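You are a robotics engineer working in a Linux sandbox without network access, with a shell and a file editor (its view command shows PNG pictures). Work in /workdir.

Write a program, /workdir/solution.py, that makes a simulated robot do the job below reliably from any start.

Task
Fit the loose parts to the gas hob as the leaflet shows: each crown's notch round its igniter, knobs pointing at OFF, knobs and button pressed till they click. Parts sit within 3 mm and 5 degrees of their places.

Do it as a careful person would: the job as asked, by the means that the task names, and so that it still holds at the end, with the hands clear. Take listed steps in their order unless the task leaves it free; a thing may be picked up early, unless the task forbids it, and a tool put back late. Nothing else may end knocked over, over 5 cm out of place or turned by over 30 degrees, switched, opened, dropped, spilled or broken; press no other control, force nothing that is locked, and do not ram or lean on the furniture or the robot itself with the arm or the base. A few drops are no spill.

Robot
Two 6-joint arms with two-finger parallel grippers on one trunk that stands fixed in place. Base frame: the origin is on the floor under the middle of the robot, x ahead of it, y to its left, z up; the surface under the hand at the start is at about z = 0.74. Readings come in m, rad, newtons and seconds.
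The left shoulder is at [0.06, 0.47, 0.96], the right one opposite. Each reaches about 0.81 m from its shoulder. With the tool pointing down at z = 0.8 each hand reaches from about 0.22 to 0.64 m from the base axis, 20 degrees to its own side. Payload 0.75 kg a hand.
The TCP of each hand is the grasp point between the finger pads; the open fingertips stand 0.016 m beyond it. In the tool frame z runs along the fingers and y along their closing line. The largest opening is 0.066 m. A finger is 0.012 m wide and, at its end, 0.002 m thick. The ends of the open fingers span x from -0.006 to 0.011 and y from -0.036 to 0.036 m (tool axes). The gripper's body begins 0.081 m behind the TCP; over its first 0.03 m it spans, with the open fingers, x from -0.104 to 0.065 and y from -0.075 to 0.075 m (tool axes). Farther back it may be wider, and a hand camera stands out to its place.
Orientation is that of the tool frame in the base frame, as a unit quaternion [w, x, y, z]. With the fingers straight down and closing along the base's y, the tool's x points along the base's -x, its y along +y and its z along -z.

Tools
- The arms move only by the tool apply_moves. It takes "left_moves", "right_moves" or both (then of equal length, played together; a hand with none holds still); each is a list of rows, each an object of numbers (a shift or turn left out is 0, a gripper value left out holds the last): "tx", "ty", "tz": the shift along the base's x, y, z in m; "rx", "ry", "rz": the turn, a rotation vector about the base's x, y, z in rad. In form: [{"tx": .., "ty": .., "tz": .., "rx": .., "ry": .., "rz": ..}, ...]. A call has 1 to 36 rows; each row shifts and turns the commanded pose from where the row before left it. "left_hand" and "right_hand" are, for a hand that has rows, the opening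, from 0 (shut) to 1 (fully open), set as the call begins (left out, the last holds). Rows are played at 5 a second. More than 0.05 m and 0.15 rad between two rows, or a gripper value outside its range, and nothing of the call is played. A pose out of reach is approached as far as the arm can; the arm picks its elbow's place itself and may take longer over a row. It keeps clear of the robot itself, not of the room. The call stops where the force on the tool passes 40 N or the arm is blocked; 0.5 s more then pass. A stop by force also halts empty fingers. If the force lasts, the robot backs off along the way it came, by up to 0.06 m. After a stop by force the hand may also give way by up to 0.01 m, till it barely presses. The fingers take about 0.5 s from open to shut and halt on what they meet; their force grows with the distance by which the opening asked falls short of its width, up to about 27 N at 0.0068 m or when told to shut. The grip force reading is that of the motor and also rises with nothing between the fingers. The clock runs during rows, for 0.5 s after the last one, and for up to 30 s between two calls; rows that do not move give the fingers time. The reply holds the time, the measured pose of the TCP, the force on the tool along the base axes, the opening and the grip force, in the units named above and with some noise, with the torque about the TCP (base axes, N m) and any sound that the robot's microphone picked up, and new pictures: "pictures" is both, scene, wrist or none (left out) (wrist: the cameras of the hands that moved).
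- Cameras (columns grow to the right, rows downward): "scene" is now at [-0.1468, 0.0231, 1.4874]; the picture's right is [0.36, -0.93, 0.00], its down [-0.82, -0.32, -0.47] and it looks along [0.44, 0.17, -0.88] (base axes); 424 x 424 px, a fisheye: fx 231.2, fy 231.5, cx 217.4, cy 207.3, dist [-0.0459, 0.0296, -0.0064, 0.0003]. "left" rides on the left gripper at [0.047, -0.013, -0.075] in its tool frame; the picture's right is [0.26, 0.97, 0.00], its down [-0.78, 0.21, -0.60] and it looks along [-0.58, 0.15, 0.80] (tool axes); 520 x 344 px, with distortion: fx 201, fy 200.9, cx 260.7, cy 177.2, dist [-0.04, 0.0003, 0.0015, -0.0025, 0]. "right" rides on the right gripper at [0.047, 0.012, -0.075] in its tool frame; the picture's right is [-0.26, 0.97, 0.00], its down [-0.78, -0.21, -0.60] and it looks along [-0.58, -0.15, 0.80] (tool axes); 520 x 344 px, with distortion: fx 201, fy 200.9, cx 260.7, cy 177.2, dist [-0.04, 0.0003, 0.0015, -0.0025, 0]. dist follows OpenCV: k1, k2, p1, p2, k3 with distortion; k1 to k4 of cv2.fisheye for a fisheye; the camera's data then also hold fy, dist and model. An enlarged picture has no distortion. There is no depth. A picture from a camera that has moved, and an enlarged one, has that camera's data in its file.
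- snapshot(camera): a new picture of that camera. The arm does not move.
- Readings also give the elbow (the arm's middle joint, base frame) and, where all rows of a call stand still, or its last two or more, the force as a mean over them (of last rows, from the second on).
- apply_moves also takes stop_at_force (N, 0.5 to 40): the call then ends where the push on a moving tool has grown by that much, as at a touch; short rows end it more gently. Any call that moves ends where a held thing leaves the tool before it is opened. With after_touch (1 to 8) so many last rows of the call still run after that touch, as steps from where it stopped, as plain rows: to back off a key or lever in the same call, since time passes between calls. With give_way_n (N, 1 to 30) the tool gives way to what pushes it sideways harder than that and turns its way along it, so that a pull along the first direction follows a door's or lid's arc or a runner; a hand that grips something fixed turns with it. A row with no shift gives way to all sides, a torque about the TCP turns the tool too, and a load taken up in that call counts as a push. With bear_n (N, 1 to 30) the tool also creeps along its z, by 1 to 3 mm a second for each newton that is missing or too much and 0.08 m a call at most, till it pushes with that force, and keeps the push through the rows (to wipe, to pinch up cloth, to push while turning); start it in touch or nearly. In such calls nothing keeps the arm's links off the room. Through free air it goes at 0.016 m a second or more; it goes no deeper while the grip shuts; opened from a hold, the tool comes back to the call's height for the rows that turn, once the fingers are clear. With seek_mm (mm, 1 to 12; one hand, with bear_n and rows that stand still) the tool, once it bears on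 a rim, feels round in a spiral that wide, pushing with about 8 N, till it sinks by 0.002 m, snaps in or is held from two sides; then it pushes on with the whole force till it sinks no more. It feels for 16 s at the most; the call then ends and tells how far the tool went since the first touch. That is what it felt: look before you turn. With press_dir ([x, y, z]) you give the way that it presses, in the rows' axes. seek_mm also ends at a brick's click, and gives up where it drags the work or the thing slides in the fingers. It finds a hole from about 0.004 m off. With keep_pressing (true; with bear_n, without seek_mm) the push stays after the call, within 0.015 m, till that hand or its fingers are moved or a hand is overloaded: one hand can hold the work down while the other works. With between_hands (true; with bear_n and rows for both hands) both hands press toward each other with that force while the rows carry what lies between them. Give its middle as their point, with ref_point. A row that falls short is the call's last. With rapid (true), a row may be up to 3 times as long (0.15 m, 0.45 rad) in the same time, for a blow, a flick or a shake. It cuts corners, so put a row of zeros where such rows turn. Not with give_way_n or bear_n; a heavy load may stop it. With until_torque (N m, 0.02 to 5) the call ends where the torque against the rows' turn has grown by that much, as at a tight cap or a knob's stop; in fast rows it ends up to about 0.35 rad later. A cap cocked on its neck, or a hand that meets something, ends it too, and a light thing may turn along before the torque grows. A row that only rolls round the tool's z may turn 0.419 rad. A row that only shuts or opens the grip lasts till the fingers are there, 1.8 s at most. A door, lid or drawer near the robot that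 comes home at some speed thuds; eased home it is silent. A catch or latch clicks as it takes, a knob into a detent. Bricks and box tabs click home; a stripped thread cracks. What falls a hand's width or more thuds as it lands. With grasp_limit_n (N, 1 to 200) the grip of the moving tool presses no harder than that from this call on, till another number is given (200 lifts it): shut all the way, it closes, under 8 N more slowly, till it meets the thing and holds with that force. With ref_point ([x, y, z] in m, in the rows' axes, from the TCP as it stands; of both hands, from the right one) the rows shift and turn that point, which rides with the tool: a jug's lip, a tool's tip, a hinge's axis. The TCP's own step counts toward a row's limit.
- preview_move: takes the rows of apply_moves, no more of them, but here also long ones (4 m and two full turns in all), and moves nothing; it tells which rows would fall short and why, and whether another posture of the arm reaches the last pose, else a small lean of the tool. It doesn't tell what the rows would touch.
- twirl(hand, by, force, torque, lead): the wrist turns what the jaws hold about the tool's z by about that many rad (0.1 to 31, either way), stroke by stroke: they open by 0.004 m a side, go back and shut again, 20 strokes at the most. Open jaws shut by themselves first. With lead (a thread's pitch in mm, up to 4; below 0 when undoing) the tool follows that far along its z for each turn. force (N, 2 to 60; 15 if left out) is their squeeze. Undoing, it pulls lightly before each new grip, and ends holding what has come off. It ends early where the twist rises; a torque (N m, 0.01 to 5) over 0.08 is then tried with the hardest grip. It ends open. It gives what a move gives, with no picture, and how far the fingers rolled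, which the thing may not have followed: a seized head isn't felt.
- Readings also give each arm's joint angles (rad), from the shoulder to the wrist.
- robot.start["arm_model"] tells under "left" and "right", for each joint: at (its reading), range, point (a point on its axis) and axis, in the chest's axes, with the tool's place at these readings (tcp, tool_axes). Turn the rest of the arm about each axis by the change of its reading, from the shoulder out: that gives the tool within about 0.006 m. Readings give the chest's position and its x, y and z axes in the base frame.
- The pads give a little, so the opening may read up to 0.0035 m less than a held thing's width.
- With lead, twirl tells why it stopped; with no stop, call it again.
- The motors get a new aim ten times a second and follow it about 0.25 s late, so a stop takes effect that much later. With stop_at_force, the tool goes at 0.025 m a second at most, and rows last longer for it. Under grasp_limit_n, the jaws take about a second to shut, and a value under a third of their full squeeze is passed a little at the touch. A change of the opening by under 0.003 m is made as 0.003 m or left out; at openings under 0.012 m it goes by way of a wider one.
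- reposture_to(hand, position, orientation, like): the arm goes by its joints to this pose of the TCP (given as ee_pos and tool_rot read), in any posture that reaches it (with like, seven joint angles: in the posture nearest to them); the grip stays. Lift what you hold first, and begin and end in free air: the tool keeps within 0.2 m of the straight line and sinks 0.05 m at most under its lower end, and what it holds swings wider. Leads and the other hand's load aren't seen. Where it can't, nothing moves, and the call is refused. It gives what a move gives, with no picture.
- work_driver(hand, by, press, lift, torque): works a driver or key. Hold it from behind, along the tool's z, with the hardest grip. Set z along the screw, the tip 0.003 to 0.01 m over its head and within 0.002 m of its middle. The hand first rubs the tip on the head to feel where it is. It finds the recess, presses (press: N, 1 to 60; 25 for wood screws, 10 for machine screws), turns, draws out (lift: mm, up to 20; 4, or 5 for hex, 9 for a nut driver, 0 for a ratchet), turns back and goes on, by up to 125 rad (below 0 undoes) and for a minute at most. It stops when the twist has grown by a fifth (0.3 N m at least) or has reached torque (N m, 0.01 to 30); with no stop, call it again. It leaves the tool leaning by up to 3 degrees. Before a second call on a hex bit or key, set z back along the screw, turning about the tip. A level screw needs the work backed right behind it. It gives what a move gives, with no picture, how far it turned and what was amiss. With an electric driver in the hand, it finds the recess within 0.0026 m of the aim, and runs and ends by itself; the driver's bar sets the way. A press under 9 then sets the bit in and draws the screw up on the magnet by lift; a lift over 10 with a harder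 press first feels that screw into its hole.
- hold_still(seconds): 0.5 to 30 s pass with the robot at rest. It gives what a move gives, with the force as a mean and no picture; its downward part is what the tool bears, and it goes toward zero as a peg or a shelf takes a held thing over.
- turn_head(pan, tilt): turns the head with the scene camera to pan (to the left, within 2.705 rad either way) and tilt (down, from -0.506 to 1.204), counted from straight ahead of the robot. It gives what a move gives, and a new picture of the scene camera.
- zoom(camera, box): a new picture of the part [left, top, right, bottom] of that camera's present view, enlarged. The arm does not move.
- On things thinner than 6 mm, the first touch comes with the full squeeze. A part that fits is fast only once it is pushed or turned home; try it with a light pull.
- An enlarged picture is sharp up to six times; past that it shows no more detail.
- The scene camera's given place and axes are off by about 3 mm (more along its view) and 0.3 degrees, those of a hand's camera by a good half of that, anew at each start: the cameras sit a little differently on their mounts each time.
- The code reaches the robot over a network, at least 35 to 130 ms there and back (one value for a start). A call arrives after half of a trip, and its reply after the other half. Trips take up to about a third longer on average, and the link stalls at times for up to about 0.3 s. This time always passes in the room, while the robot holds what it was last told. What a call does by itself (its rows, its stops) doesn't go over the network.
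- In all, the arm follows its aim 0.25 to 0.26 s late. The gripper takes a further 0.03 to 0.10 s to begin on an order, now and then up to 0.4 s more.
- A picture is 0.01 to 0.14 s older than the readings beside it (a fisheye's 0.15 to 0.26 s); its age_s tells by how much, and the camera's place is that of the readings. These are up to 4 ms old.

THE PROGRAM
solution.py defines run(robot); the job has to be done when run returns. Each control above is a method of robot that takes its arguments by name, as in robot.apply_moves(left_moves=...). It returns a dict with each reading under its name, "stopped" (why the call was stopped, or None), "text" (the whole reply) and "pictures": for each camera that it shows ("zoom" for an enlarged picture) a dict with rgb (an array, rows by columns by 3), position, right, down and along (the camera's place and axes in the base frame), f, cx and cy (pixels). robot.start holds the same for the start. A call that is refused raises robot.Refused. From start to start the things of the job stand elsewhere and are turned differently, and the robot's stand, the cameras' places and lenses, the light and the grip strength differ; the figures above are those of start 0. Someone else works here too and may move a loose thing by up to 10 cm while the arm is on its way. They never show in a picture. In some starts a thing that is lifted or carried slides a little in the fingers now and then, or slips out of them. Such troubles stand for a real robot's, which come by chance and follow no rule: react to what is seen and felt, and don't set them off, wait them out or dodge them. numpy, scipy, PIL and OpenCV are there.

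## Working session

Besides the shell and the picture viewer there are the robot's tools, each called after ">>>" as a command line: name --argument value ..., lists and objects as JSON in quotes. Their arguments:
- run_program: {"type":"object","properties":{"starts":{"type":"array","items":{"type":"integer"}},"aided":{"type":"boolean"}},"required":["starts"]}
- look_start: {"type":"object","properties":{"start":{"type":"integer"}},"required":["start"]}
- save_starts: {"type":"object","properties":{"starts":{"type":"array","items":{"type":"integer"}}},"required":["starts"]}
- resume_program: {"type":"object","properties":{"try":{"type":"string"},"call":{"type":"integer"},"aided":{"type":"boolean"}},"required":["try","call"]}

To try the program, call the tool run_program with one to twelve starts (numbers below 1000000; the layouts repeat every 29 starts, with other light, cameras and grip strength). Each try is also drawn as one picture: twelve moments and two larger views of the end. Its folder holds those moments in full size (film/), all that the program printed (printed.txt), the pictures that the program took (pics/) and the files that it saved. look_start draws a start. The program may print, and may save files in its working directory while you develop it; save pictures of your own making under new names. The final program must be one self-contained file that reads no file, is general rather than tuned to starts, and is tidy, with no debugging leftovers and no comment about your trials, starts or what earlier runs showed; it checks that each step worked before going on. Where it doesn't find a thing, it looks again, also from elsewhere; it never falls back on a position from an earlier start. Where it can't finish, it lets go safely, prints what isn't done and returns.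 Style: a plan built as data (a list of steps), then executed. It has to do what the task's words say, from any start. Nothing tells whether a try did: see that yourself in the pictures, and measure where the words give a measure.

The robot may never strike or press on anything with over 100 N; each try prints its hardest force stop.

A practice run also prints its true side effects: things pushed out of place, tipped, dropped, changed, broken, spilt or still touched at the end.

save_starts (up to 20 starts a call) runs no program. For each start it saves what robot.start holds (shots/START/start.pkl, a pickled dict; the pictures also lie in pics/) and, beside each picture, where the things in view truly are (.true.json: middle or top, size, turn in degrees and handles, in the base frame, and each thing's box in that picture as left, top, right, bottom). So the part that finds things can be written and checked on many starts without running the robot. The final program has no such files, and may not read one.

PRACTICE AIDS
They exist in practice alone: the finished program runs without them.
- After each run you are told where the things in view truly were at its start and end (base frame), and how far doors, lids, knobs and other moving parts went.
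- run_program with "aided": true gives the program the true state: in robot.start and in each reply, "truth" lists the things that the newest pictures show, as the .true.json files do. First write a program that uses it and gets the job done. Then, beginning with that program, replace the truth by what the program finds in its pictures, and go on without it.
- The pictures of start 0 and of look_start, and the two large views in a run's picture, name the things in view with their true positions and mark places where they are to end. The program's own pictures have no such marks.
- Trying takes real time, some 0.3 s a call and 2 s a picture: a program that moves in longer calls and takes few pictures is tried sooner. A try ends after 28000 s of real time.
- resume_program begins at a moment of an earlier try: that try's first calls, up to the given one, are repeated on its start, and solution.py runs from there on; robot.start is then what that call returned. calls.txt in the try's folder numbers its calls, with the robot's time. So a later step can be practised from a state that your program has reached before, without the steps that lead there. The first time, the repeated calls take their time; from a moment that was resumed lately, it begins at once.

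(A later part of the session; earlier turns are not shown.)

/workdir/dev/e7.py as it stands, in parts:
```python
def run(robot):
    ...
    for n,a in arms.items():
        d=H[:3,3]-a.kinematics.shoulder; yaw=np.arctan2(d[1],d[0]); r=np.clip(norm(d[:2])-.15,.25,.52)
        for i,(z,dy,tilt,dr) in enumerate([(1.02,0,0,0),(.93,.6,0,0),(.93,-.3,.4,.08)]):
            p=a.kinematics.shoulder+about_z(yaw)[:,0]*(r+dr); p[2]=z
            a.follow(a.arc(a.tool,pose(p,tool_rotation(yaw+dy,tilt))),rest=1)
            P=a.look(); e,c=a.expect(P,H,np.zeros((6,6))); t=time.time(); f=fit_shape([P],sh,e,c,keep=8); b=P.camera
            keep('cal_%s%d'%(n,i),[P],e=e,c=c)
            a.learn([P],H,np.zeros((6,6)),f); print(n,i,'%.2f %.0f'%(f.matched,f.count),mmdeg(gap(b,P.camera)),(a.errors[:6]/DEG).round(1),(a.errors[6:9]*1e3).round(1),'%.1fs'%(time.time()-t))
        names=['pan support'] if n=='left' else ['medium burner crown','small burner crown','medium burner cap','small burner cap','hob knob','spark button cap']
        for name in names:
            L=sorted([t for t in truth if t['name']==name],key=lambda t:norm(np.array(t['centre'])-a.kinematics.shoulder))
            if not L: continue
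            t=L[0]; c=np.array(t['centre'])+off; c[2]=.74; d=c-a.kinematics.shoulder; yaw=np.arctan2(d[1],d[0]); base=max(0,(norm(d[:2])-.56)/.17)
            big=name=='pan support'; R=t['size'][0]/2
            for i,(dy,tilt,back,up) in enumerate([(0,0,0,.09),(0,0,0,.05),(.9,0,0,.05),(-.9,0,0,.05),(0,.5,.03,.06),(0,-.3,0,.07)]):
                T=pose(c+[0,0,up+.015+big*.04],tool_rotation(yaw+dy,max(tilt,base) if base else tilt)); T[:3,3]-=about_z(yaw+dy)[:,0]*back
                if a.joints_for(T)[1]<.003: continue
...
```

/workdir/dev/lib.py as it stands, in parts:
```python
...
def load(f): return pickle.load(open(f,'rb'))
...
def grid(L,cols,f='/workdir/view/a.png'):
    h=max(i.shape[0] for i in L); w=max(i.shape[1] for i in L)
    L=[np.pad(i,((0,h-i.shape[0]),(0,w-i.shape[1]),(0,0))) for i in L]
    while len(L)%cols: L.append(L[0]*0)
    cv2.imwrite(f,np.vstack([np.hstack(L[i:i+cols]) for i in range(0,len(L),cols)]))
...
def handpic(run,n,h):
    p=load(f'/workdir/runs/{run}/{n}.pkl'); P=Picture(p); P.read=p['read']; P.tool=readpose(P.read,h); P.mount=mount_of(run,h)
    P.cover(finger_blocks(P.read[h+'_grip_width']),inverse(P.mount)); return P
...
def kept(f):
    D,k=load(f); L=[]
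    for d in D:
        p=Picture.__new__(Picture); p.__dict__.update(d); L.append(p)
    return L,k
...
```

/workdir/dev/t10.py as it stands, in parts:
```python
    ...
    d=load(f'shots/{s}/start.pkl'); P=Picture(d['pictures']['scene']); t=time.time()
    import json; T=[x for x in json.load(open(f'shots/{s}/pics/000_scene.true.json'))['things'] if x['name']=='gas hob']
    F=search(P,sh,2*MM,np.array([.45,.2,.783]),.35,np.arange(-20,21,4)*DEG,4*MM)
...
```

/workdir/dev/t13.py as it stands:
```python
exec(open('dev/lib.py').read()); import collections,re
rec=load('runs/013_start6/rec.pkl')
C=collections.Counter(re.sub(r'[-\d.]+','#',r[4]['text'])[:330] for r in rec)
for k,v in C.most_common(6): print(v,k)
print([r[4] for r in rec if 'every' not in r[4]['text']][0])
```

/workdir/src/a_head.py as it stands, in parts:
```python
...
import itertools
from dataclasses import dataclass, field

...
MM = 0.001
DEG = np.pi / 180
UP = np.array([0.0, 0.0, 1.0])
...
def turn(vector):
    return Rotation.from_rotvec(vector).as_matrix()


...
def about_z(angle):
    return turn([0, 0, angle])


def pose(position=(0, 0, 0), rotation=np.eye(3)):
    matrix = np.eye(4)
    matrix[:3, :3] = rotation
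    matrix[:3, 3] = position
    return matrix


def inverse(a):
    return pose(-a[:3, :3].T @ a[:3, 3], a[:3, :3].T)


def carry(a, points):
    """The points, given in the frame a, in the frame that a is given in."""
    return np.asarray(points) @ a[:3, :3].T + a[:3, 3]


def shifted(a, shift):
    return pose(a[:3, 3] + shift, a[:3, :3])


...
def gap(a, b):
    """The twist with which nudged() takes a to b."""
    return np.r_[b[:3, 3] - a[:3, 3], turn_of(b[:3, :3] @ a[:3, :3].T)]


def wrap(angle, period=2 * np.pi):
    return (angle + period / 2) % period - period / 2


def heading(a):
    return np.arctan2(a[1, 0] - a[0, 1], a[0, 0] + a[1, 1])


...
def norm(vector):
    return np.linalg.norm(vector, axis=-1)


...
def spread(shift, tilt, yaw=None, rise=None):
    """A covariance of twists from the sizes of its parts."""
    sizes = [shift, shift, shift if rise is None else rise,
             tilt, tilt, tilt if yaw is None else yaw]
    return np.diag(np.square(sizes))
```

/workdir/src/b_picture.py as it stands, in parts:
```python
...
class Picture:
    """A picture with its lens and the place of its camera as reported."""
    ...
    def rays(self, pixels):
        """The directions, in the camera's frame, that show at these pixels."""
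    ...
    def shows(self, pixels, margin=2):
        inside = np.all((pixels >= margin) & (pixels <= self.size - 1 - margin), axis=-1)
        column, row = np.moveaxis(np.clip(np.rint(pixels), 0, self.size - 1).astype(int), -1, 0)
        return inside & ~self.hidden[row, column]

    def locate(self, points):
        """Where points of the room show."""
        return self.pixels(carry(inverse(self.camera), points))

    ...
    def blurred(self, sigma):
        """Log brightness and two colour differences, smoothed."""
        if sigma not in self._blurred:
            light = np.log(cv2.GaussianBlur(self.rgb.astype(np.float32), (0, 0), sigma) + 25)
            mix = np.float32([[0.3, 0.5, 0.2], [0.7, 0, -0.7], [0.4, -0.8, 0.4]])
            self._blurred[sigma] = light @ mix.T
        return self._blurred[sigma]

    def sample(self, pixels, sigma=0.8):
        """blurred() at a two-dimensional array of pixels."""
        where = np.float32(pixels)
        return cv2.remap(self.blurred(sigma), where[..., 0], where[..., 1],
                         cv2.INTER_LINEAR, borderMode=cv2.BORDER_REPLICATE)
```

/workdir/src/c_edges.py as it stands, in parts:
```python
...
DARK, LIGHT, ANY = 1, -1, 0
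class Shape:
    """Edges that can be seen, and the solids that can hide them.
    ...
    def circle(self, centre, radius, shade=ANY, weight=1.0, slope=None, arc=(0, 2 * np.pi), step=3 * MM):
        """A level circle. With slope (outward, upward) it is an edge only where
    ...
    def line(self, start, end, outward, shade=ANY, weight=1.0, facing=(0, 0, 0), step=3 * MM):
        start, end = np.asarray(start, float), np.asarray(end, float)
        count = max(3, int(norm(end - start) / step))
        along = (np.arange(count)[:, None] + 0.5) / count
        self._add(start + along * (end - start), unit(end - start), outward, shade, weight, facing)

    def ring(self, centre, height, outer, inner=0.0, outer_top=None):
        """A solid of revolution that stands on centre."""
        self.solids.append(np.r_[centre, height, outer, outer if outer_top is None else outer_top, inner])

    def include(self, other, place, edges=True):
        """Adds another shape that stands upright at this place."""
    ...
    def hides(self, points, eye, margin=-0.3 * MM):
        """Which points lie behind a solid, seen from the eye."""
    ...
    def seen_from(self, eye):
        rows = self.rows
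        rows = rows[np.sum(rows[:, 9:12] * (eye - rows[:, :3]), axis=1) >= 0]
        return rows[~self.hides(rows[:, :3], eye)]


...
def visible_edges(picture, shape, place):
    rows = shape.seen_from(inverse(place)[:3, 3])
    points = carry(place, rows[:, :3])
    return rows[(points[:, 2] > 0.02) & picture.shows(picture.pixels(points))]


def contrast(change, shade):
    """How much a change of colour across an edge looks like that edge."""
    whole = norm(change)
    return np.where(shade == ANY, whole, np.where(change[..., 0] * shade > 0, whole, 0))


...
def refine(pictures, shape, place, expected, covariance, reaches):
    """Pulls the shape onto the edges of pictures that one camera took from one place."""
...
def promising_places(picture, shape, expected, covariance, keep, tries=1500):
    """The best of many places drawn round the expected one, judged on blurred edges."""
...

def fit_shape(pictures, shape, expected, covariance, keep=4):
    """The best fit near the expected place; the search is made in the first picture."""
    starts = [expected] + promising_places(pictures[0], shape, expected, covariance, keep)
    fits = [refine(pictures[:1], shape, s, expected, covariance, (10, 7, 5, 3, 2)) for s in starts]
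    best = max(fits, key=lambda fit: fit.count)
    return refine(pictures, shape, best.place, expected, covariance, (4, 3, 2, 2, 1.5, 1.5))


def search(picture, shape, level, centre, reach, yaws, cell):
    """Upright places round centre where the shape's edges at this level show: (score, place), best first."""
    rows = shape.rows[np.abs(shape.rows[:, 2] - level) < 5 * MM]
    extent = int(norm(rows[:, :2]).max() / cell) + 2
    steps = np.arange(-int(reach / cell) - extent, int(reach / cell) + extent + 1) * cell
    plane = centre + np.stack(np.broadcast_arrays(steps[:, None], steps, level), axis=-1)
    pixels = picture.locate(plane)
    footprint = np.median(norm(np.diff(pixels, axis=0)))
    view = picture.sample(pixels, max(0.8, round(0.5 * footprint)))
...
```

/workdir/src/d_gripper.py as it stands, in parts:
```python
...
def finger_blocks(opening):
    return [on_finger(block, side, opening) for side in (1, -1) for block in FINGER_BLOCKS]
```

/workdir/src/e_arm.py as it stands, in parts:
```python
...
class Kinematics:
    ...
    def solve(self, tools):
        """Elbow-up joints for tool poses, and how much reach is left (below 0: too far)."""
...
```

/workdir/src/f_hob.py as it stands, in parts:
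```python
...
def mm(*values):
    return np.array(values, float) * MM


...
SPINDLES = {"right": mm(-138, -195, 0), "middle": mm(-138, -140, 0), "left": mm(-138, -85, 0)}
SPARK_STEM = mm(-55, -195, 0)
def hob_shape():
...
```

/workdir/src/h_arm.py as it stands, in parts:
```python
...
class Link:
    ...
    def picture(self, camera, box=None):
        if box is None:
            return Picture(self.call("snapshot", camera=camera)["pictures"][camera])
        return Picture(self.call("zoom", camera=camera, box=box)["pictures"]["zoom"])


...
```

```bash
cd /workdir; cat >> dev/t13.py <<'E'
def block(x,y,z,n=3): return np.array(list(itertools.product(*[np.linspace(*v,n) for v in (x,y,z)])))*MM
parts=dict(fing=np.vstack(finger_blocks(.066)),rail=block((-20,20),(-75,75),(-70,-95)),cam=block((44,66),(-25,25),(-69,-91)),dummy=block((-115,-50),(-22,22),(-90,-135)),wrist=block((-35,35),(-35,35),(-95,-220)))
R=[r for r in rec if 'stretched' not in r[4]['text']]; y=np.array(['body' in r[4]['text'] for r in R])
def dist(P,x0,z1,z0): 
    d=np.stack([P[:,0]-x0,np.maximum(P[:,2]-z1,z0-P[:,2])],1); return (norm(np.maximum(d,0))+np.minimum(d.max(1),0)).min()
D=np.array([[dist(carry(r[0],p),.18,.833,.70) for p in parts.values()] for r in R])*1e3
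o=np.argsort(D.min(1))
for i in o:
    if -8<D[i].min()<45 and (y[i] or D[i].min()<15): print(int(y[i]),D[i].round(0),R[i][0][:3,3].round(3),'%.0f %.0f'%(R[i][1]/DEG,R[i][2]/DEG),re.findall(r'short by ([\d.]+)',R[i][4]['text']))
print(y[D.min(1)<-8].mean(),y[D.min(1)>45].mean())
E
python3 dev/t13.py | tail -n +8
```

```text
0 [ 47.  48. 120.  -7.  41.] [ 0.276 -0.263  0.757] 169 -10 []
0 [14. 25. -7. 97. 22.] [ 0.226 -0.17   0.757] -1 -0 []
1 [-7. 47. 52. 88. 71.] [ 0.208 -0.332  0.82 ] -117 19 ['0.017']
0 [-2. -6. 50. 26. 31.] [ 0.245 -0.108  0.757] 102 2 []
0 [-6. -2. 10. 69. 25.] [ 0.247 -0.104  0.765] -64 9 []
0 [-5. -3. 29. 57. 40.] [ 0.239 -0.22   0.765] -74 -17 []
0 [-5. -0.  7. 90. 31.] [ 0.226 -0.076  0.757] 38 -17 []
0 [-5.  2. 66. 22. 30.] [0.242 0.044 0.765] -124 -0 []
0 [-4. -4.  6. 73. 20.] [ 0.25  -0.087  0.765] 59 13 []
1 [-4. 57. 56. 92. 82.] [ 0.205 -0.081  0.82 ] -40 0 ['0.01']
1 [-4. 37. 36. 72. 62.] [ 0.209 -0.084  0.8  ] -49 -0 ['0.022']
0 [ 0. -4. 65. 29. 33.] [ 0.244 -0.247  0.757] 116 8 []
0 [-4. -1. 75. 14. 19.] [0.219 0.024 0.757] 164 0 []
0 [34. 22. -3. 92. 18.] [ 0.285 -0.272  0.757] -11 34 []
1 [-3. 49. 65. 89. 82.] [ 0.211 -0.067  0.82 ] -46 -15 ['0.006']
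0 [14.  5. 82. -3. 30.] [ 0.273 -0.294  0.765] 122 -21 []
0 [-3.  2. 76. 21. 27.] [ 0.221 -0.315  0.765] -163 -0 []
0 [-3. 26. 17. 89. 46.] [ 0.25  -0.025  0.8  ] 67 20 []
1 [-3. 31. 45. 29. 51.] [ 0.213 -0.029  0.8  ] 93 -13 ['0.024']
0 [-2. 27. 12. 87. 46.] [0.218 0.023 0.8  ] 7 18 []
0 [ 54.  44. 125.  -2.  56.] [ 0.312 -0.107  0.765] 144 -23 []
0 [ 42.  30. 110.  -1.  47.] [ 0.302 -0.141  0.757] 136 -23 []
0 [ 41.  30. 111.  -1.  47.] [ 0.302 -0.247  0.765] 136 -25 []
0 [10. -1. 25. 78. 26.] [ 0.273 -0.315  0.765] -64 33 []
1 [-1. 36. 48. 58. 62.] [ 0.209 -0.099  0.8  ] 123 1 ['0.021']
0 [ 7. -1. 39. 64. 40.] [ 0.254 -0.271  0.765] -82 7 []
0 [ -1.  41.  49. 101.  71.] [ 0.203 -0.334  0.8  ] 17 -25 []
0 [-1.  2. 31. 56. 38.] [ 0.246 -0.176  0.765] -82 0 []
0 [ 5. -0. 33. 76. 43.] [ 0.245 -0.237  0.757] -68 -24 []
0 [-0. 22.  2. 97. 39.] [ 0.25  -0.107  0.8  ] -26 24 []
1 [-0. 37. 55. 57. 62.] [ 0.203 -0.254  0.8  ] 141 0 ['0.022']
1 [ 5. 22. 62.  0. 38.] [ 0.228 -0.144  0.8  ] 138 -25 ['0.006']
1 [ 0. 33. 31. 67. 56.] [0.223 0.002 0.8  ] -91 9 ['0.009']
1 [ 0. 29. 45. 75. 63.] [ 0.216 -0.329  0.8  ] 52 -16 ['0.011']
0 [ 1.  0. 32. 64. 43.] [ 0.246 -0.28   0.765] 74 -12 []
0 [ 29.  25. 105.   1.  40.] [ 0.277 -0.065  0.765] -140 -10 []
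1 [ 1. 33. 27. 73. 56.] [ 0.229 -0.296  0.8  ] -76 8 ['0.005']
0 [ 1.  5. 75.  4. 16.] [ 0.222 -0.003  0.757] -172 -5 []
0 [11.  1. 42. 67. 41.] [ 0.259 -0.16   0.757] -80 2 []
0 [  1.  78.  88. 118. 108.] [ 0.201 -0.163  0.85 ] 140 17 []
1 [ 1. 57. 56. 89. 82.] [0.215 0.002 0.82 ] -56 0 ['0.005']
0 [  2.  87.  86. 118. 112.] [0.208 0.009 0.85 ] -43 -0 []
1 [ 2. 57. 66. 77. 82.] [ 0.212 -0.246  0.82 ] 123 -0 ['0.005']
0 [  2.  80.  69. 121. 101.] [ 0.213 -0.054  0.85 ] 52 13 []
0 [ 2.  2. 76. 22. 32.] [ 0.247 -0.346  0.765] 130 -0 []
0 [  2.  74.  98. 107. 105.] [ 0.202 -0.279  0.85 ] 40 -23 []
0 [  3.  80.  97. 117. 112.] [ 0.202 -0.267  0.85 ] 27 -20 []
0 [ 3. 14.  7. 96. 33.] [ 0.218 -0.029  0.765] -11 -8 []
0 [ 6.  4. 38. 69. 48.] [ 0.25  -0.092  0.765] 74 -16 []
0 [ 4. 77. 97. 82. 98.] [ 0.218 -0.062  0.85 ] 77 -18 []
0 [  4.  75.  86. 119. 105.] [ 0.214 -0.106  0.85 ] -129 22 []
0 [ 4. 37. 36. 92. 63.] [ 0.239 -0.166  0.8  ] -52 0 []
0 [ 4. 37. 36. 93. 63.] [ 0.24  -0.022  0.8  ] 52 -0 []
0 [  4.  58.  60. 103.  85.] [ 0.201 -0.217  0.82 ] -12 -6 []
0 [ 4. 37. 38. 73. 63.] [ 0.232 -0.075  0.8  ] -74 -1 []
0 [ 4.  5. 85. 22. 28.] [ 0.235 -0.268  0.757] -148 6 []
0 [23. 18. 98.  4. 38.] [ 0.269 -0.047  0.757] 134 -5 []
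1 [ 5. 36. 37. 82. 63.] [ 0.222 -0.291  0.8  ] 48 -2 ['0.005']
0 [ 5. 22. 65. 73. 64.] [ 0.217 -0.008  0.8  ] -130 30 ['0.001']
0 [ 5.  5.  6. 94. 34.] [0.251 0.033 0.765] 44 -0 []
1 [ 5. 36. 52. 51. 60.] [ 0.219 -0.303  0.8  ] -118 -3 ['0.014']
0 [ 5. 22. 56. 47. 48.] [ 0.235 -0.329  0.8  ] -84 -24 []
1 [ 5. 36. 39. 84. 64.] [ 0.215 -0.014  0.8  ] 39 -4 ['0.007']
0 [  5.  87.  86. 123. 112.] [ 0.213 -0.304  0.85 ] -35 0 []
0 [14.  5. 60. 61. 52.] [ 0.258 -0.175  0.765] -97 12 []
0 [ 6. 39. 40. 97. 65.] [ 0.216 -0.135  0.8  ] -22 -5 []
0 [ 6. 36. 44. 87. 68.] [ 0.243 -0.275  0.8  ] 63 -6 []
0 [ 6. 72. 99. 49. 88.] [ 0.22  -0.156  0.85 ] -97 -25 []
0 [ 6. 25. 50. 75. 64.] [ 0.224 -0.282  0.8  ] 58 -22 []
0 [ 8. 25. 64.  9. 43.] [ 0.239 -0.085  0.8  ] 115 -21 []
0 [ 8. 55. 52. 85. 79.] [ 0.224 -0.246  0.82 ] 84 5 []
0 [ 10.  51.  49. 109.  74.] [0.204 0.031 0.8  ] 0 -23 []
0 [ 75.  80. 148.  10.  71.] [ 0.29  -0.092  0.757] -174 -2 []
0 [19. 10. 66. 70. 55.] [ 0.262 -0.1    0.765] 97 31 []
0 [11. 27. 73. 76. 69.] [0.224 0.009 0.8  ] 131 31 []
0 [ 15.  31.  11. 104.  39.] [ 0.214 -0.17   0.765] 0 -13 []
0 [ 69.  58. 139.  11.  70.] [ 0.327 -0.271  0.765] 144 -23 []
0 [12. 16. 92. 38. 42.] [ 0.226 -0.189  0.757] 149 24 []
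0 [12. 42. 21. 96. 58.] [ 0.211 -0.157  0.82 ] 10 25 []
0 [12. 53. 74. 59. 76.] [ 0.217 -0.239  0.82 ] 133 -8 []
0 [13. 56. 71. 70. 80.] [ 0.225 -0.321  0.82 ] 116 -4 []
0 [13. 59. 86. 83. 86.] [ 0.202 -0.327  0.82 ] -172 7 []
0 [ 14.  40.  17. 108.  55.] [0.242 0.049 0.82 ] -10 28 []
0 [14. 44. 36. 93. 64.] [ 0.229 -0.025  0.82 ] -91 22 ['0.006']
0 [ 32.  24. 102.  14.  51.] [ 0.284 -0.208  0.765] 124 -10 []
0 [19. 14. 37. 94. 50.] [ 0.265 -0.28   0.757] 63 -9 []
0 [ 14.  35.  24. 111.  55.] [ 0.244 -0.22   0.8  ] 16 10 []
0 [ 48.  60.  14. 132.  53.] [0.257 0.06  0.765] -0 -2 []
0 [ 54.  60. 128.  14.  52.] [ 0.267 -0.073  0.757] -175 -0 []
0 [ 68.  74. 144.  14.  67.] [ 0.283 -0.202  0.757] -172 0 []
0 [15. 18. 93. 14. 24.] [ 0.238 -0.154  0.757] -164 0 []
0.9411764705882353 0.0
```

```bash
cd /workdir
python3 - <<'E'
s=open('src/c_edges.py').read()
a=s.index('def fit_shape'); b=s.index('def search')
s=s[:a]+'''def merit_of(fit, expected, covariance):
    offset = gap(expected, fit.place)
    return fit.count - 0.5 * offset @ np.linalg.solve(covariance, offset)


def fit_shape(pictures, shape, expected, covariance, keep=4, start=None):
    """The best fit near the expected place; the search is made in the first picture."""
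    def best(starts, reaches):
        fits = [refine(pictures[:1], shape, s, expected, covariance, reaches) for s in starts]
        return max(fits, key=lambda fit: merit_of(fit, expected, covariance)).place

    starts = [expected if start is None else start]
    starts += promising_places(pictures[0], shape, expected, covariance, keep) if keep else []
    place = best(starts, (10, 7, 5, 3, 2))
    # A chamfer has two edges side by side, so the right ones may lie a little nearer or farther.
    place = best([shifted(place, place[:3, 3] * share) for share in (0, -0.04, -0.02, 0.02, 0.04)], (3, 2, 2))
    return refine(pictures, shape, place, expected, covariance, (4, 3, 2, 2, 1.5, 1.5))


'''+s[b:]
open('src/c_edges.py','w').write(s)
E
cat > src/g_parts.py <<'E'
# -------------------------------------------------------------- the parts
# A part's frame lies in the middle of its foot; x points to its notch, its pointer or one of its bars.

def drum(radius, bottom, top):
    """The corners of a block that holds an upright cylinder."""
    angles = np.arange(16) * np.pi / 8
    return np.array([[radius * np.cos(a), radius * np.sin(a), z] for z in (bottom, top) for a in angles]) * MM


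def box(x, y, z, count=2):
    return np.array(list(itertools.product(*(np.linspace(*span, count) for span in (x, y, z))))) * MM


class Kind:
    """What is known of a kind of part. Lengths are given in mm."""

    period = 0.0          # the turn after which it looks the same; 0 for a round part
    clicks = False

    def __init__(self, name, radius, height, level, width, hold):
        self.name = name
        self.radius, self.height, self.level, self.width = mm(radius, height, level, width)
        self.hold = mm(*hold)
        self.outline, self.mark, self.gaps = Shape(), Shape(), Shape()
        self.blocks = [drum(radius, 0, height)]
        self.posts = [np.r_[0, 0, self.radius, self.height]]

    @cached_property
    def shape(self):
        shape = Shape()
        shape.include(self.outline, np.eye(4))
        shape.include(self.mark, np.eye(4))
        return shape

    def colour_at(self, picture, place, radius):
        """The usual colour on a circle of the part's top."""
        pixels = picture.pixels(carry(place, drum(radius / MM, self.height / MM, self.height / MM)))
        return np.median(picture.sample(pixels[None])[0][picture.shows(pixels)], axis=0)


class Crown(Kind):
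    period = 2 * np.pi

    def __init__(self, size, body):
        super().__init__(f"{size} crown", body + 7.5, 23, 22.5, 2 * body, (0, 0, 21.5))
        top, rim = mm(0, 0, 22.5), mm(0, 0, 8.65)
        self.outline.circle(top, (body - 0.9) * MM, slope=(1, 0), step=2 * MM)
        self.outline.circle(top, (body - 0.3) * MM, ANY, 0.5, slope=(-1, 0), step=2 * MM)
        self.outline.circle(top, (body - 12.2) * MM, slope=(-1, 0), step=2 * MM)
        self.outline.circle(top, (body - 12.8) * MM, ANY, 0.7, slope=(1, 0), step=2 * MM)
        self.outline.circle(rim, self.radius, step=2 * MM)
        self.outline.ring(mm(0, 0, 7), *mm(15.5, body - 0.5, body - 12.5))
        for side in (1, -1):
            self.mark.line(mm(body + 0.6, side * 5.8, 11.3), mm(body + 6, side * 7.0, 9.3), [0, -side, 0], step=0.7 * MM)
        self.gaps.circle(rim, self.radius, ANY, 0.3, arc=np.array([-5, 5]) * MM / self.radius)
        self.blocks = [drum(body + 7.5, 7, 9), drum(body, 7, 23)]
        self.posts = [mm(0, 0, body + 7.5, 10), mm(0, 0, body, 23)]


class Cap(Kind):
    def __init__(self, size, radius):
        super().__init__(f"{size} cap", radius, 12, 10, 2 * radius, (0, 0, 10.5))
        self.outline.circle(mm(0, 0, 9.9), self.radius, step=2 * MM)
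        self.outline.circle(mm(0, 0, 12), self.radius - 3 * MM, ANY, 0.3, slope=(-1, -0.5), step=2 * MM)
        self.blocks = [drum(radius, 6, 11)]


class Support(Kind):
    period = np.pi / 2

    def __init__(self):
        super().__init__("pan support", 74.5, 46, 12, 6, (30, 0, 43.5))
        for radius, shade, side in ((71.5, DARK, 1), (65.7, LIGHT, -1)):
            self.outline.circle(mm(0, 0, 15.2), radius * MM, shade, slope=(side, 0))
            self.outline.circle(mm(0, 0, 8.5), radius * MM, shade, slope=(-side, 0))
        bar = Shape()
        for start, end, outward in [((24, 2.7), (68, 2.7), (0, 1, 0)), ((24, -2.7), (68, -2.7), (0, -1, 0)),
                                    ((21.9, -1.5), (21.9, 1.5), (-1, 0, 0))]:
            bar.line(mm(*start, 44.5), mm(*end, 44.5), outward, DARK, facing=-np.array(outward), step=2 * MM)
            bar.line(mm(*start, 36.7), mm(*end, 36.7), outward, DARK, facing=outward, step=2 * MM)
        self.blocks, self.posts = [], []
        for angle in np.arange(4) * np.pi / 2:
            place = pose(rotation=about_z(angle))
            self.mark.include(bar, place)
            self.blocks += [carry(place, box((22, 74), (-3, 3), (36, 46))), carry(place, box((63, 74), (-4, 4), (0, 46)))]
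            self.posts += [np.r_[about_z(angle)[:2, 0] * r, mm(4, 46)] for r in mm(*range(25, 75, 5))]
        for angle in np.arange(16) * np.pi / 8:
            self.blocks.append(box((64.5, 71.5), (-14, 14), (8, 15)) @ about_z(angle).T)
            self.posts.append(np.r_[about_z(angle)[:2, 0] * 68 * MM, mm(13, 16)])


class Knob(Kind):
    period = 2 * np.pi
    clicks = True

    def __init__(self):
        super().__init__("knob", 18, 24, 22.4, 36, (0, 0, 12))
        self.outline.circle(mm(0, 0, 22.4), 16.4 * MM, step=1.5 * MM)
        self.outline.circle(mm(0, 0, 12.3), 18 * MM, ANY, 0.3, slope=(-1, -0.15), step=1.5 * MM)
        self.outline.circle(mm(0, 0, 0), 18 * MM, ANY, 0.5, slope=(-1, 0), step=1.5 * MM)
        for side in (1, -1):
            self.mark.line(mm(4.5, side * 1.63, 24.2), mm(13.5, side * 1.63, 24.2), [0, side, 0], LIGHT, step=0.7 * MM)
        self.mark.line(mm(2.85, -1, 24.2), mm(2.85, 1, 24.2), [-1, 0, 0], LIGHT)
        self.blocks = [np.vstack([drum(18, 0, 13), drum(16.4, 23, 23)])]


class Button(Kind):
    clicks = True

    def __init__(self):
        super().__init__("spark button", 9, 16, 14.4, 18, (0, 0, 12))
        self.outline.circle(mm(0, 0, 14.4), 9 * MM, slope=(1, 0), step=MM)
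        self.outline.circle(mm(0, 0, 16), 8.1 * MM, ANY, 0.3, slope=(-1, 0), step=MM)
        self.outline.circle(mm(0, 0, 0), 9 * MM, slope=(-1, 0), step=MM)


CROWNS = {"small": Crown("small", 22), "medium": Crown("medium", 29)}
CAPS = {"small": Cap("small", 24), "medium": Cap("medium", 31)}
SUPPORT, KNOB, BUTTON = Support(), Knob(), Button()


def marked_turn(picture, kind, place):
    """The part at this place in the camera's frame, turned to where its mark shows best; and how clearly."""
    eye = inverse(place)[:3, 3]
    marks = np.vstack([kind.mark.rows, kind.gaps.rows])
    weights = np.r_[kind.mark.rows[:, 13], -kind.gaps.rows[:, 13]] / kind.mark.rows[:, 13].sum()
    yaws = np.arange(0, kind.period, 2 * DEG)
    turns = turn(yaws[:, None] * UP).transpose(0, 2, 1)
    points, outward, facing = (marks[:, k:k + 3] @ turns for k in (0, 6, 9))
    inner, outer = (picture.pixels(carry(place, points + step * outward)) for step in mm(-1.3, 1.3))
    seen = (picture.shows(inner) & picture.shows(outer) & (np.sum(facing * (eye - points), axis=-1) >= 0)
            & ~kind.outline.hides(points.reshape(-1, 3), eye, 1.0 * MM).reshape(points.shape[:2]))
    clear = np.tanh(contrast(picture.sample(outer) - picture.sample(inner), marks[:, 12]) / 0.2)
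    scores = (clear * seen) @ weights
    return place @ pose(rotation=about_z(yaws[np.argmax(scores)])), scores.max()


E
sed -i 's/^from dataclasses import dataclass, field/from dataclasses import dataclass, field\nfrom functools import cached_property/' src/a_head.py
cat > dev/t14.py <<'E'
exec(open('dev/lib.py').read()); import json,re
KN={'medium burner crown':CROWNS['medium'],'small burner crown':CROWNS['small'],'medium burner cap':CAPS['medium'],'small burner cap':CAPS['small'],'hob knob':KNOB,'spark button cap':BUTTON,'pan support':SUPPORT}
OFF={'crown':-90,'knob':90,'support':45}
def truth(s): return [t for t in json.load(open(f'shots/{s}/pics/000_scene.true.json'))['things'] if t['name'] in KN]
rows=[]; t0=time.time()
for s in (2,6,17):
    T=truth(s); H=kept(f'runs/012_start{s}/head0.pkl')[1]['H']; off=H[:3,3]-np.array([t['centre'] for t in json.load(open(f'shots/{s}/pics/000_scene.true.json'))['things'] if t['name']=='gas hob'][0]); off[2]=0
    files=[f'head{i}' for i in range(6)]+[f'{n.replace(" ","_")}_{i}' for n in KN for i in (0,)]
    for fn in files:
        pics,k=kept(f'runs/012_start{s}/{fn}.pkl'); P=pics[-1]; head='head' in fn
        ray=P.camera[:3,:3]@P.rays(P.size/2); c=k['c'] if not head else P.camera[:3,3]+ray*(.74-P.camera[2,3])/ray[2]
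        for name,kind in KN.items():
            for score,W in search(P,kind.outline,kind.level,c,.22 if head else .13,[0.],1.2*MM if kind is not SUPPORT else 2*MM)[:4]:
                if score<.3: break
                e=inverse(P.camera)@W; A=np.kron(np.eye(2),P.camera[:3,:3].T); cov=A@spread(3*MM,.5*DEG,3*DEG,2*MM)@A.T
                f=refine([P],kind.outline,e,e,cov,(4,3,2,1.5)); ms=0
                if f.count<5: continue
                if kind.period: pl,ms=marked_turn(P,kind,f.place); f=refine([P],kind.shape,pl,pl,cov,(2,1.5))
                W=P.camera@f.place; t=min(T,key=lambda t:norm(t['centre'][:2]+off[:2]-W[:2,3])); d=norm(t['centre'][:2]+off[:2]-W[:2,3])
                ok=t['name']==name and d<.012; ye=wrap(heading(W)-(t['yaw']+OFF.get(name.split()[-1],0))*DEG,kind.period or 1e-9)/DEG
                col=kind.colour_at(P,f.place,kind.width/2*.75); seen=len(visible_edges(P,kind.outline,f.place))/len(kind.outline.seen_from(inverse(f.place)[:3,3]))
                rows.append((kind.name,ok,head,score,f.matched,ms,ye,col,seen,s,fn,t['name'] if d<.04 else '-',d))
print(time.time()-t0)
for kind in KN.values():
    for ok in (True,False):
        R=[r for r in rows if r[0]==kind.name and r[1]==ok]
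        if not R: continue
        print(kind.name,ok,len(R),'score',np.percentile([r[3] for r in R],[0,10,50,100]).round(2),'matched',np.percentile([r[4] for r in R],[0,10,50,100]).round(2),'mark',np.percentile([r[5] for r in R],[0,10,50,100]).round(2),'col',np.nanmin([r[7] for r in R],0).round(2),np.nanmax([r[7] for r in R],0).round(2))
        if ok and kind.period: print('    yaw',' '.join('%.2f:%.0f'%(r[5],r[6]) for r in sorted(R,key=lambda r:r[5])[:22]))
        if not ok:
            for r in sorted(R,key=lambda r:-r[4])[:4]: print('    ','%.2f %.2f %.2f seen %.2f'%(r[3],r[4],r[5],r[8]),r[7].round(2),*r[9:12],'%.3f'%r[12])
E
python3 dev/t14.py 2>&1 | grep -v Warn
```

```text
16.90661120414734
medium crown True 14 score [0.38 0.77 0.84 0.89] matched [0.77 0.79 0.85 0.9 ] mark [0.   0.01 0.75 0.86] col [ 4.95  0.01 -0.04] [ 5.32  0.12 -0.01]
    yaw 0.00:19 0.01:67 0.01:8 0.06:-77 0.30:0 0.71:-0 0.74:0 0.76:-0 0.78:0 0.78:-2 0.82:1 0.83:-1 0.84:1 0.86:0
medium crown False 127 score [0.3  0.32 0.4  0.67] matched [0.08 0.16 0.25 0.4 ] mark [0.07 0.12 0.23 0.89] col [ 4.17  0.02 -0.07] [ 5.32  0.33 -0.  ]
     0.52 0.40 0.14 seen 1.00 [ 4.54  0.09 -0.02] 2 small_burner_cap_0 medium burner cap 0.012
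     0.34 0.37 0.89 seen 1.00 [ 4.42  0.19 -0.  ] 17 head5 pan support 0.037
     0.31 0.36 0.19 seen 1.00 [ 4.9   0.12 -0.03] 2 hob_knob_0 small burner crown 0.021
     0.58 0.36 0.23 seen 0.92 [ 4.6   0.09 -0.02] 2 medium_burner_cap_0 medium burner cap 0.005
small crown True 12 score [0.47 0.49 0.84 0.88] matched [0.65 0.72 0.8  0.87] mark [0.07 0.1  0.53 0.72] col [ 4.87  0.02 -0.04] [ 5.27  0.12 -0.01]
    yaw 0.07:-2 0.09:110 0.14:25 0.18:-3 0.44:-4 0.52:-4 0.54:0 0.55:-1 0.55:-1 0.57:1 0.72:0 0.72:0
small crown False 119 score [0.3  0.32 0.4  0.66] matched [0.09 0.15 0.27 0.57] mark [0.07 0.14 0.31 0.88] col [ 4.23  0.02 -0.06] [ 5.24  0.35 -0.  ]
     0.33 0.57 0.60 seen 0.54 [ 4.96  0.12 -0.02] 17 spark_button_cap_0 medium burner crown 0.005
     0.50 0.48 0.44 seen 1.00 [ 4.95  0.12 -0.04] 2 small_burner_crown_0 medium burner crown 0.007
     0.55 0.44 0.29 seen 0.88 [ 4.81  0.13 -0.04] 2 small_burner_crown_0 medium burner crown 0.010
     0.49 0.44 0.74 seen 0.90 [ 4.99  0.14 -0.04] 2 small_burner_crown_0 medium burner crown 0.005
medium cap True 19 score [0.39 0.66 0.82 0.95] matched [0.4  0.5  0.77 0.87] mark [0. 0. 0. 0.] col [ 4.22  0.02 -0.03] [ 4.72  0.1  -0.  ]
medium cap False 111 score [0.3  0.32 0.42 0.75] matched [0.15 0.2  0.33 0.82] mark [0. 0. 0. 0.] col [ 4.39  0.01 -0.06] [ 5.32  0.36 -0.01]
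     0.57 0.82 0.00 seen 0.77 [ 5.01  0.12 -0.04] 2 small_burner_crown_0 medium burner crown 0.015
     0.35 0.81 0.00 seen 0.45 [ 4.96  0.11 -0.02] 17 spark_button_cap_0 medium burner crown 0.010
     0.70 0.77 0.00 seen 1.00 [ 5.25  0.06 -0.03] 2 medium_burner_crown_0 medium burner crown 0.004
     0.32 0.74 0.00 seen 0.45 [ 4.88  0.1  -0.02] 6 medium_burner_crown_0 small burner crown 0.006
small cap True 13 score [0.63 0.66 0.8  0.94] matched [0.4  0.45 0.59 0.85] mark [0. 0. 0. 0.] col [ 4.21  0.02 -0.03] [ 4.68  0.1  -0.  ]
small cap False 129 score [0.3  0.36 0.45 0.76] matched [0.15 0.23 0.33 0.83] mark [0. 0. 0. 0.] col [ 4.23  0.03 -0.07] [5.28 0.36 0.01]
     0.51 0.83 0.00 seen 0.61 [ 5.08  0.11 -0.02] 17 medium_burner_crown_0 small burner crown 0.009
     0.66 0.69 0.00 seen 1.00 [ 5.11  0.09 -0.03] 2 small_burner_crown_0 small burner crown 0.005
     0.70 0.68 0.00 seen 1.00 [ 5.12  0.08 -0.02] 17 small_burner_crown_0 small burner crown 0.006
     0.65 0.63 0.00 seen 1.00 [ 5.18  0.03 -0.04] 2 head1 small burner crown 0.003
knob True 30 score [0.43 0.77 0.85 0.92] matched [0.57 0.72 0.87 0.92] mark [0.98 1.   1.   1.  ] col [ 4.23  0.01 -0.03] [4.66 0.13 0.  ]
    yaw 0.98:-4 0.98:6 0.99:-1 1.00:0 1.00:3 1.00:3 1.00:1 1.00:1 1.00:-1 1.00:-2 1.00:-1 1.00:1 1.00:-1 1.00:-0 1.00:-4 1.00:-0 1.00:-0 1.00:0 1.00:-1 1.00:0 1.00:-2 1.00:1
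knob False 123 score [0.3  0.38 0.46 0.96] matched [0.13 0.19 0.33 0.7 ] mark [0.04 0.09 0.25 0.95] col [ 4.04 -0.   -0.05] [5.28 0.37 0.  ]
     0.96 0.70 0.15 seen 1.00 [ 4.28  0.23 -0.04] 2 small_burner_crown_0 medium burner crown 0.002
     0.91 0.65 0.24 seen 1.00 [ 4.84  0.2  -0.05] 2 head0 medium burner crown 0.005
     0.94 0.63 0.11 seen 1.00 [ 4.53  0.16 -0.03] 6 head1 medium burner crown 0.005
     0.40 0.62 0.25 seen 0.44 [ 4.19  0.28 -0.03] 17 spark_button_cap_0 medium burner crown 0.004
spark button True 9 score [0.82 0.84 0.89 0.91] matched [0.61 0.65 0.78 0.92] mark [0. 0. 0. 0.] col [4.65 0.58 0.23] [4.92 0.63 0.25]
spark button False 141 score [0.3  0.38 0.45 0.89] matched [0.14 0.2  0.35 0.66] mark [0. 0. 0. 0.] col [ 3.79  0.01 -0.06] [5.15 0.34 0.  ]
     0.31 0.66 0.00 seen 1.00 [ 4.87  0.16 -0.03] 2 medium_burner_cap_0 medium burner crown 0.022
     0.41 0.64 0.00 seen 1.00 [ 4.83  0.24 -0.04] 2 head4 - 0.049
     0.62 0.62 0.00 seen 0.78 [ 4.51  0.11 -0.01] 6 medium_burner_cap_0 small burner crown 0.001
     0.45 0.62 0.00 seen 1.00 [ 5.15  0.07 -0.01] 6 small_burner_cap_0 - 0.042
pan support True 10 score [0.46 0.52 0.66 0.73] matched [0.17 0.33 0.62 0.81] mark [0.12 0.2  0.33 0.35] col [ 4.46  0.26 -0.06] [ 5.01  0.37 -0.02]
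    yaw 0.12:7 0.21:6 0.27:-0 0.29:-1 0.33:-0 0.33:0 0.34:-0 0.34:1 0.35:0 0.35:-1
pan support False 11 score [0.3  0.31 0.36 0.65] matched [0.11 0.11 0.18 0.34] mark [0.05 0.06 0.11 0.19] col [ 4.17  0.04 -0.05] [ 5.03  0.36 -0.01]
     0.65 0.34 0.19 seen 1.00 [ 4.65  0.29 -0.04] 6 head5 pan support 0.014
     0.57 0.33 0.17 seen 1.00 [ 5.01  0.35 -0.03] 17 head4 pan support 0.017
     0.65 0.32 0.19 seen 1.00 [ 4.92  0.36 -0.02] 17 head5 pan support 0.015
     0.57 0.32 0.18 seen 1.00 [ 4.99  0.35 -0.03] 17 head5 pan support 0.017
```

```bash
cd /workdir; cat > dev/t15.py <<'E'
exec(open('dev/lib.py').read()); import json
A=[]
for s in range(29):
    T=[]
    for c in ('scene','left','right'): T+=json.load(open(f'shots/{s}/pics/000_{c}.true.json'))['things']
    h=np.array([t['centre'] for t in T if t['name']=='gas hob'][0]); l=[t for t in T if 'leaflet' in t['name']]
    if l: print(s,(np.array(l[0]['centre'])-h)[:2].round(3),l[0]['yaw'],end=' | ')
    A+=[(t['name'],*(np.array(t['centre'])-h)[:2],*t['centre'][:2]) for t in T if 'gas hob' not in t['name']]
print()
for n in sorted({a[0] for a in A}):
    X=np.array([a[1:] for a in A if a[0]==n]); print(n,X.min(0).round(3),X.max(0).round(3))
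# top view of the table from the head picture
L=[]
for s in (0,6,7,13):
    P=Picture(load(f'runs/007_start{s}/sc0.pkl')); h={0:(.44,.3),6:(.39,.4),7:(.49,.25),13:(.49,.3)}[s]
    x=h[0]+np.arange(.6,-.4,-.0025); y=h[1]+np.arange(.9,-.9,-.0025); G=np.stack(np.broadcast_arrays(x[:,None],y,.74),-1); u=np.float32(P.locate(G))
    im=cv2.remap(P.rgb[:,:,::-1].copy(),u[...,0],u[...,1],cv2.INTER_CUBIC); im[::40]//=2; im[:,::40]//=2; im[240]=255; im[:,360]=255; L.append(im)
grid(L,2)
# heights of pins
par,places=load('dev/hobfit.pkl'); R={}
for (s,k),v in places.items():
    if k=='s': continue
    P=handpic('007_start%d'%s,'h%02d_z'%k,'left'); pl=v['place']
    if refine([P],hob_shape(),pl,pl,spread(1*MM,.2*DEG),(1.5,)).matched<.6: continue
    eye=inverse(pl)[:3,3]; img=P.blurred(.8)
    for name,c,ch,thr in [('sp',SPINDLES['middle'],1,.45),('sp',SPINDLES['left'],1,.45),('stem',SPARK_STEM,1,.45)]:
        d=c-eye; el=np.arctan2(-d[2],norm(d[:2]))
        zz=np.arange(3,30,.2)*MM; u=P.pixels(carry(pl,c+zz[:,None]*UP))
        if not P.shows(u).all() or el>1.15: continue
        g=P.sample(u[None])[0][:,1]; g=g>(g.max()+g[-10:].mean())/2
        R.setdefault(name,[]).append((np.tan(el),zz[np.nonzero(g)[0].max()]*1e3))
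for n,v in R.items():
    v=np.array(v); from scipy.stats import theilslopes; print(n,len(v),theilslopes(v[:,1],v[:,0])[:2])
E
python3 dev/t15.py
```

```text
3 [ 0.325 -0.117] -89.0 | 11 [0.331 0.029] -89.0 | 16 [ 0.338 -0.114] -92.0 | 25 [ 0.335 -0.076] -82.0 | 
hob knob [-0.185 -0.634  0.263 -0.415] [ 0.174 -0.342  0.633  0.016]
medium burner cap [-0.154 -0.624  0.286 -0.412] [ 0.249 -0.397  0.701 -0.02 ]
medium burner crown [-0.166 -0.396  0.281 -0.187] [ 0.28  -0.264  0.697  0.136]
pan support [-0.144  0.335  0.28   0.503] [0.246 0.602 0.686 1.002]
small burner cap [-0.156 -0.646  0.234 -0.455] [ 0.221 -0.294  0.661  0.022]
small burner crown [-0.047 -0.403  0.393 -0.161] [ 0.067 -0.29   0.556  0.073]
spark button cap [-0.209 -0.637  0.237 -0.403] [ 0.247 -0.347  0.687 -0.015]
stem 17 (np.float64(2.6631402756467057), np.float64(9.6929703060191))
sp 19 (np.float64(4.926467143851633), np.float64(10.204931719744991))
```

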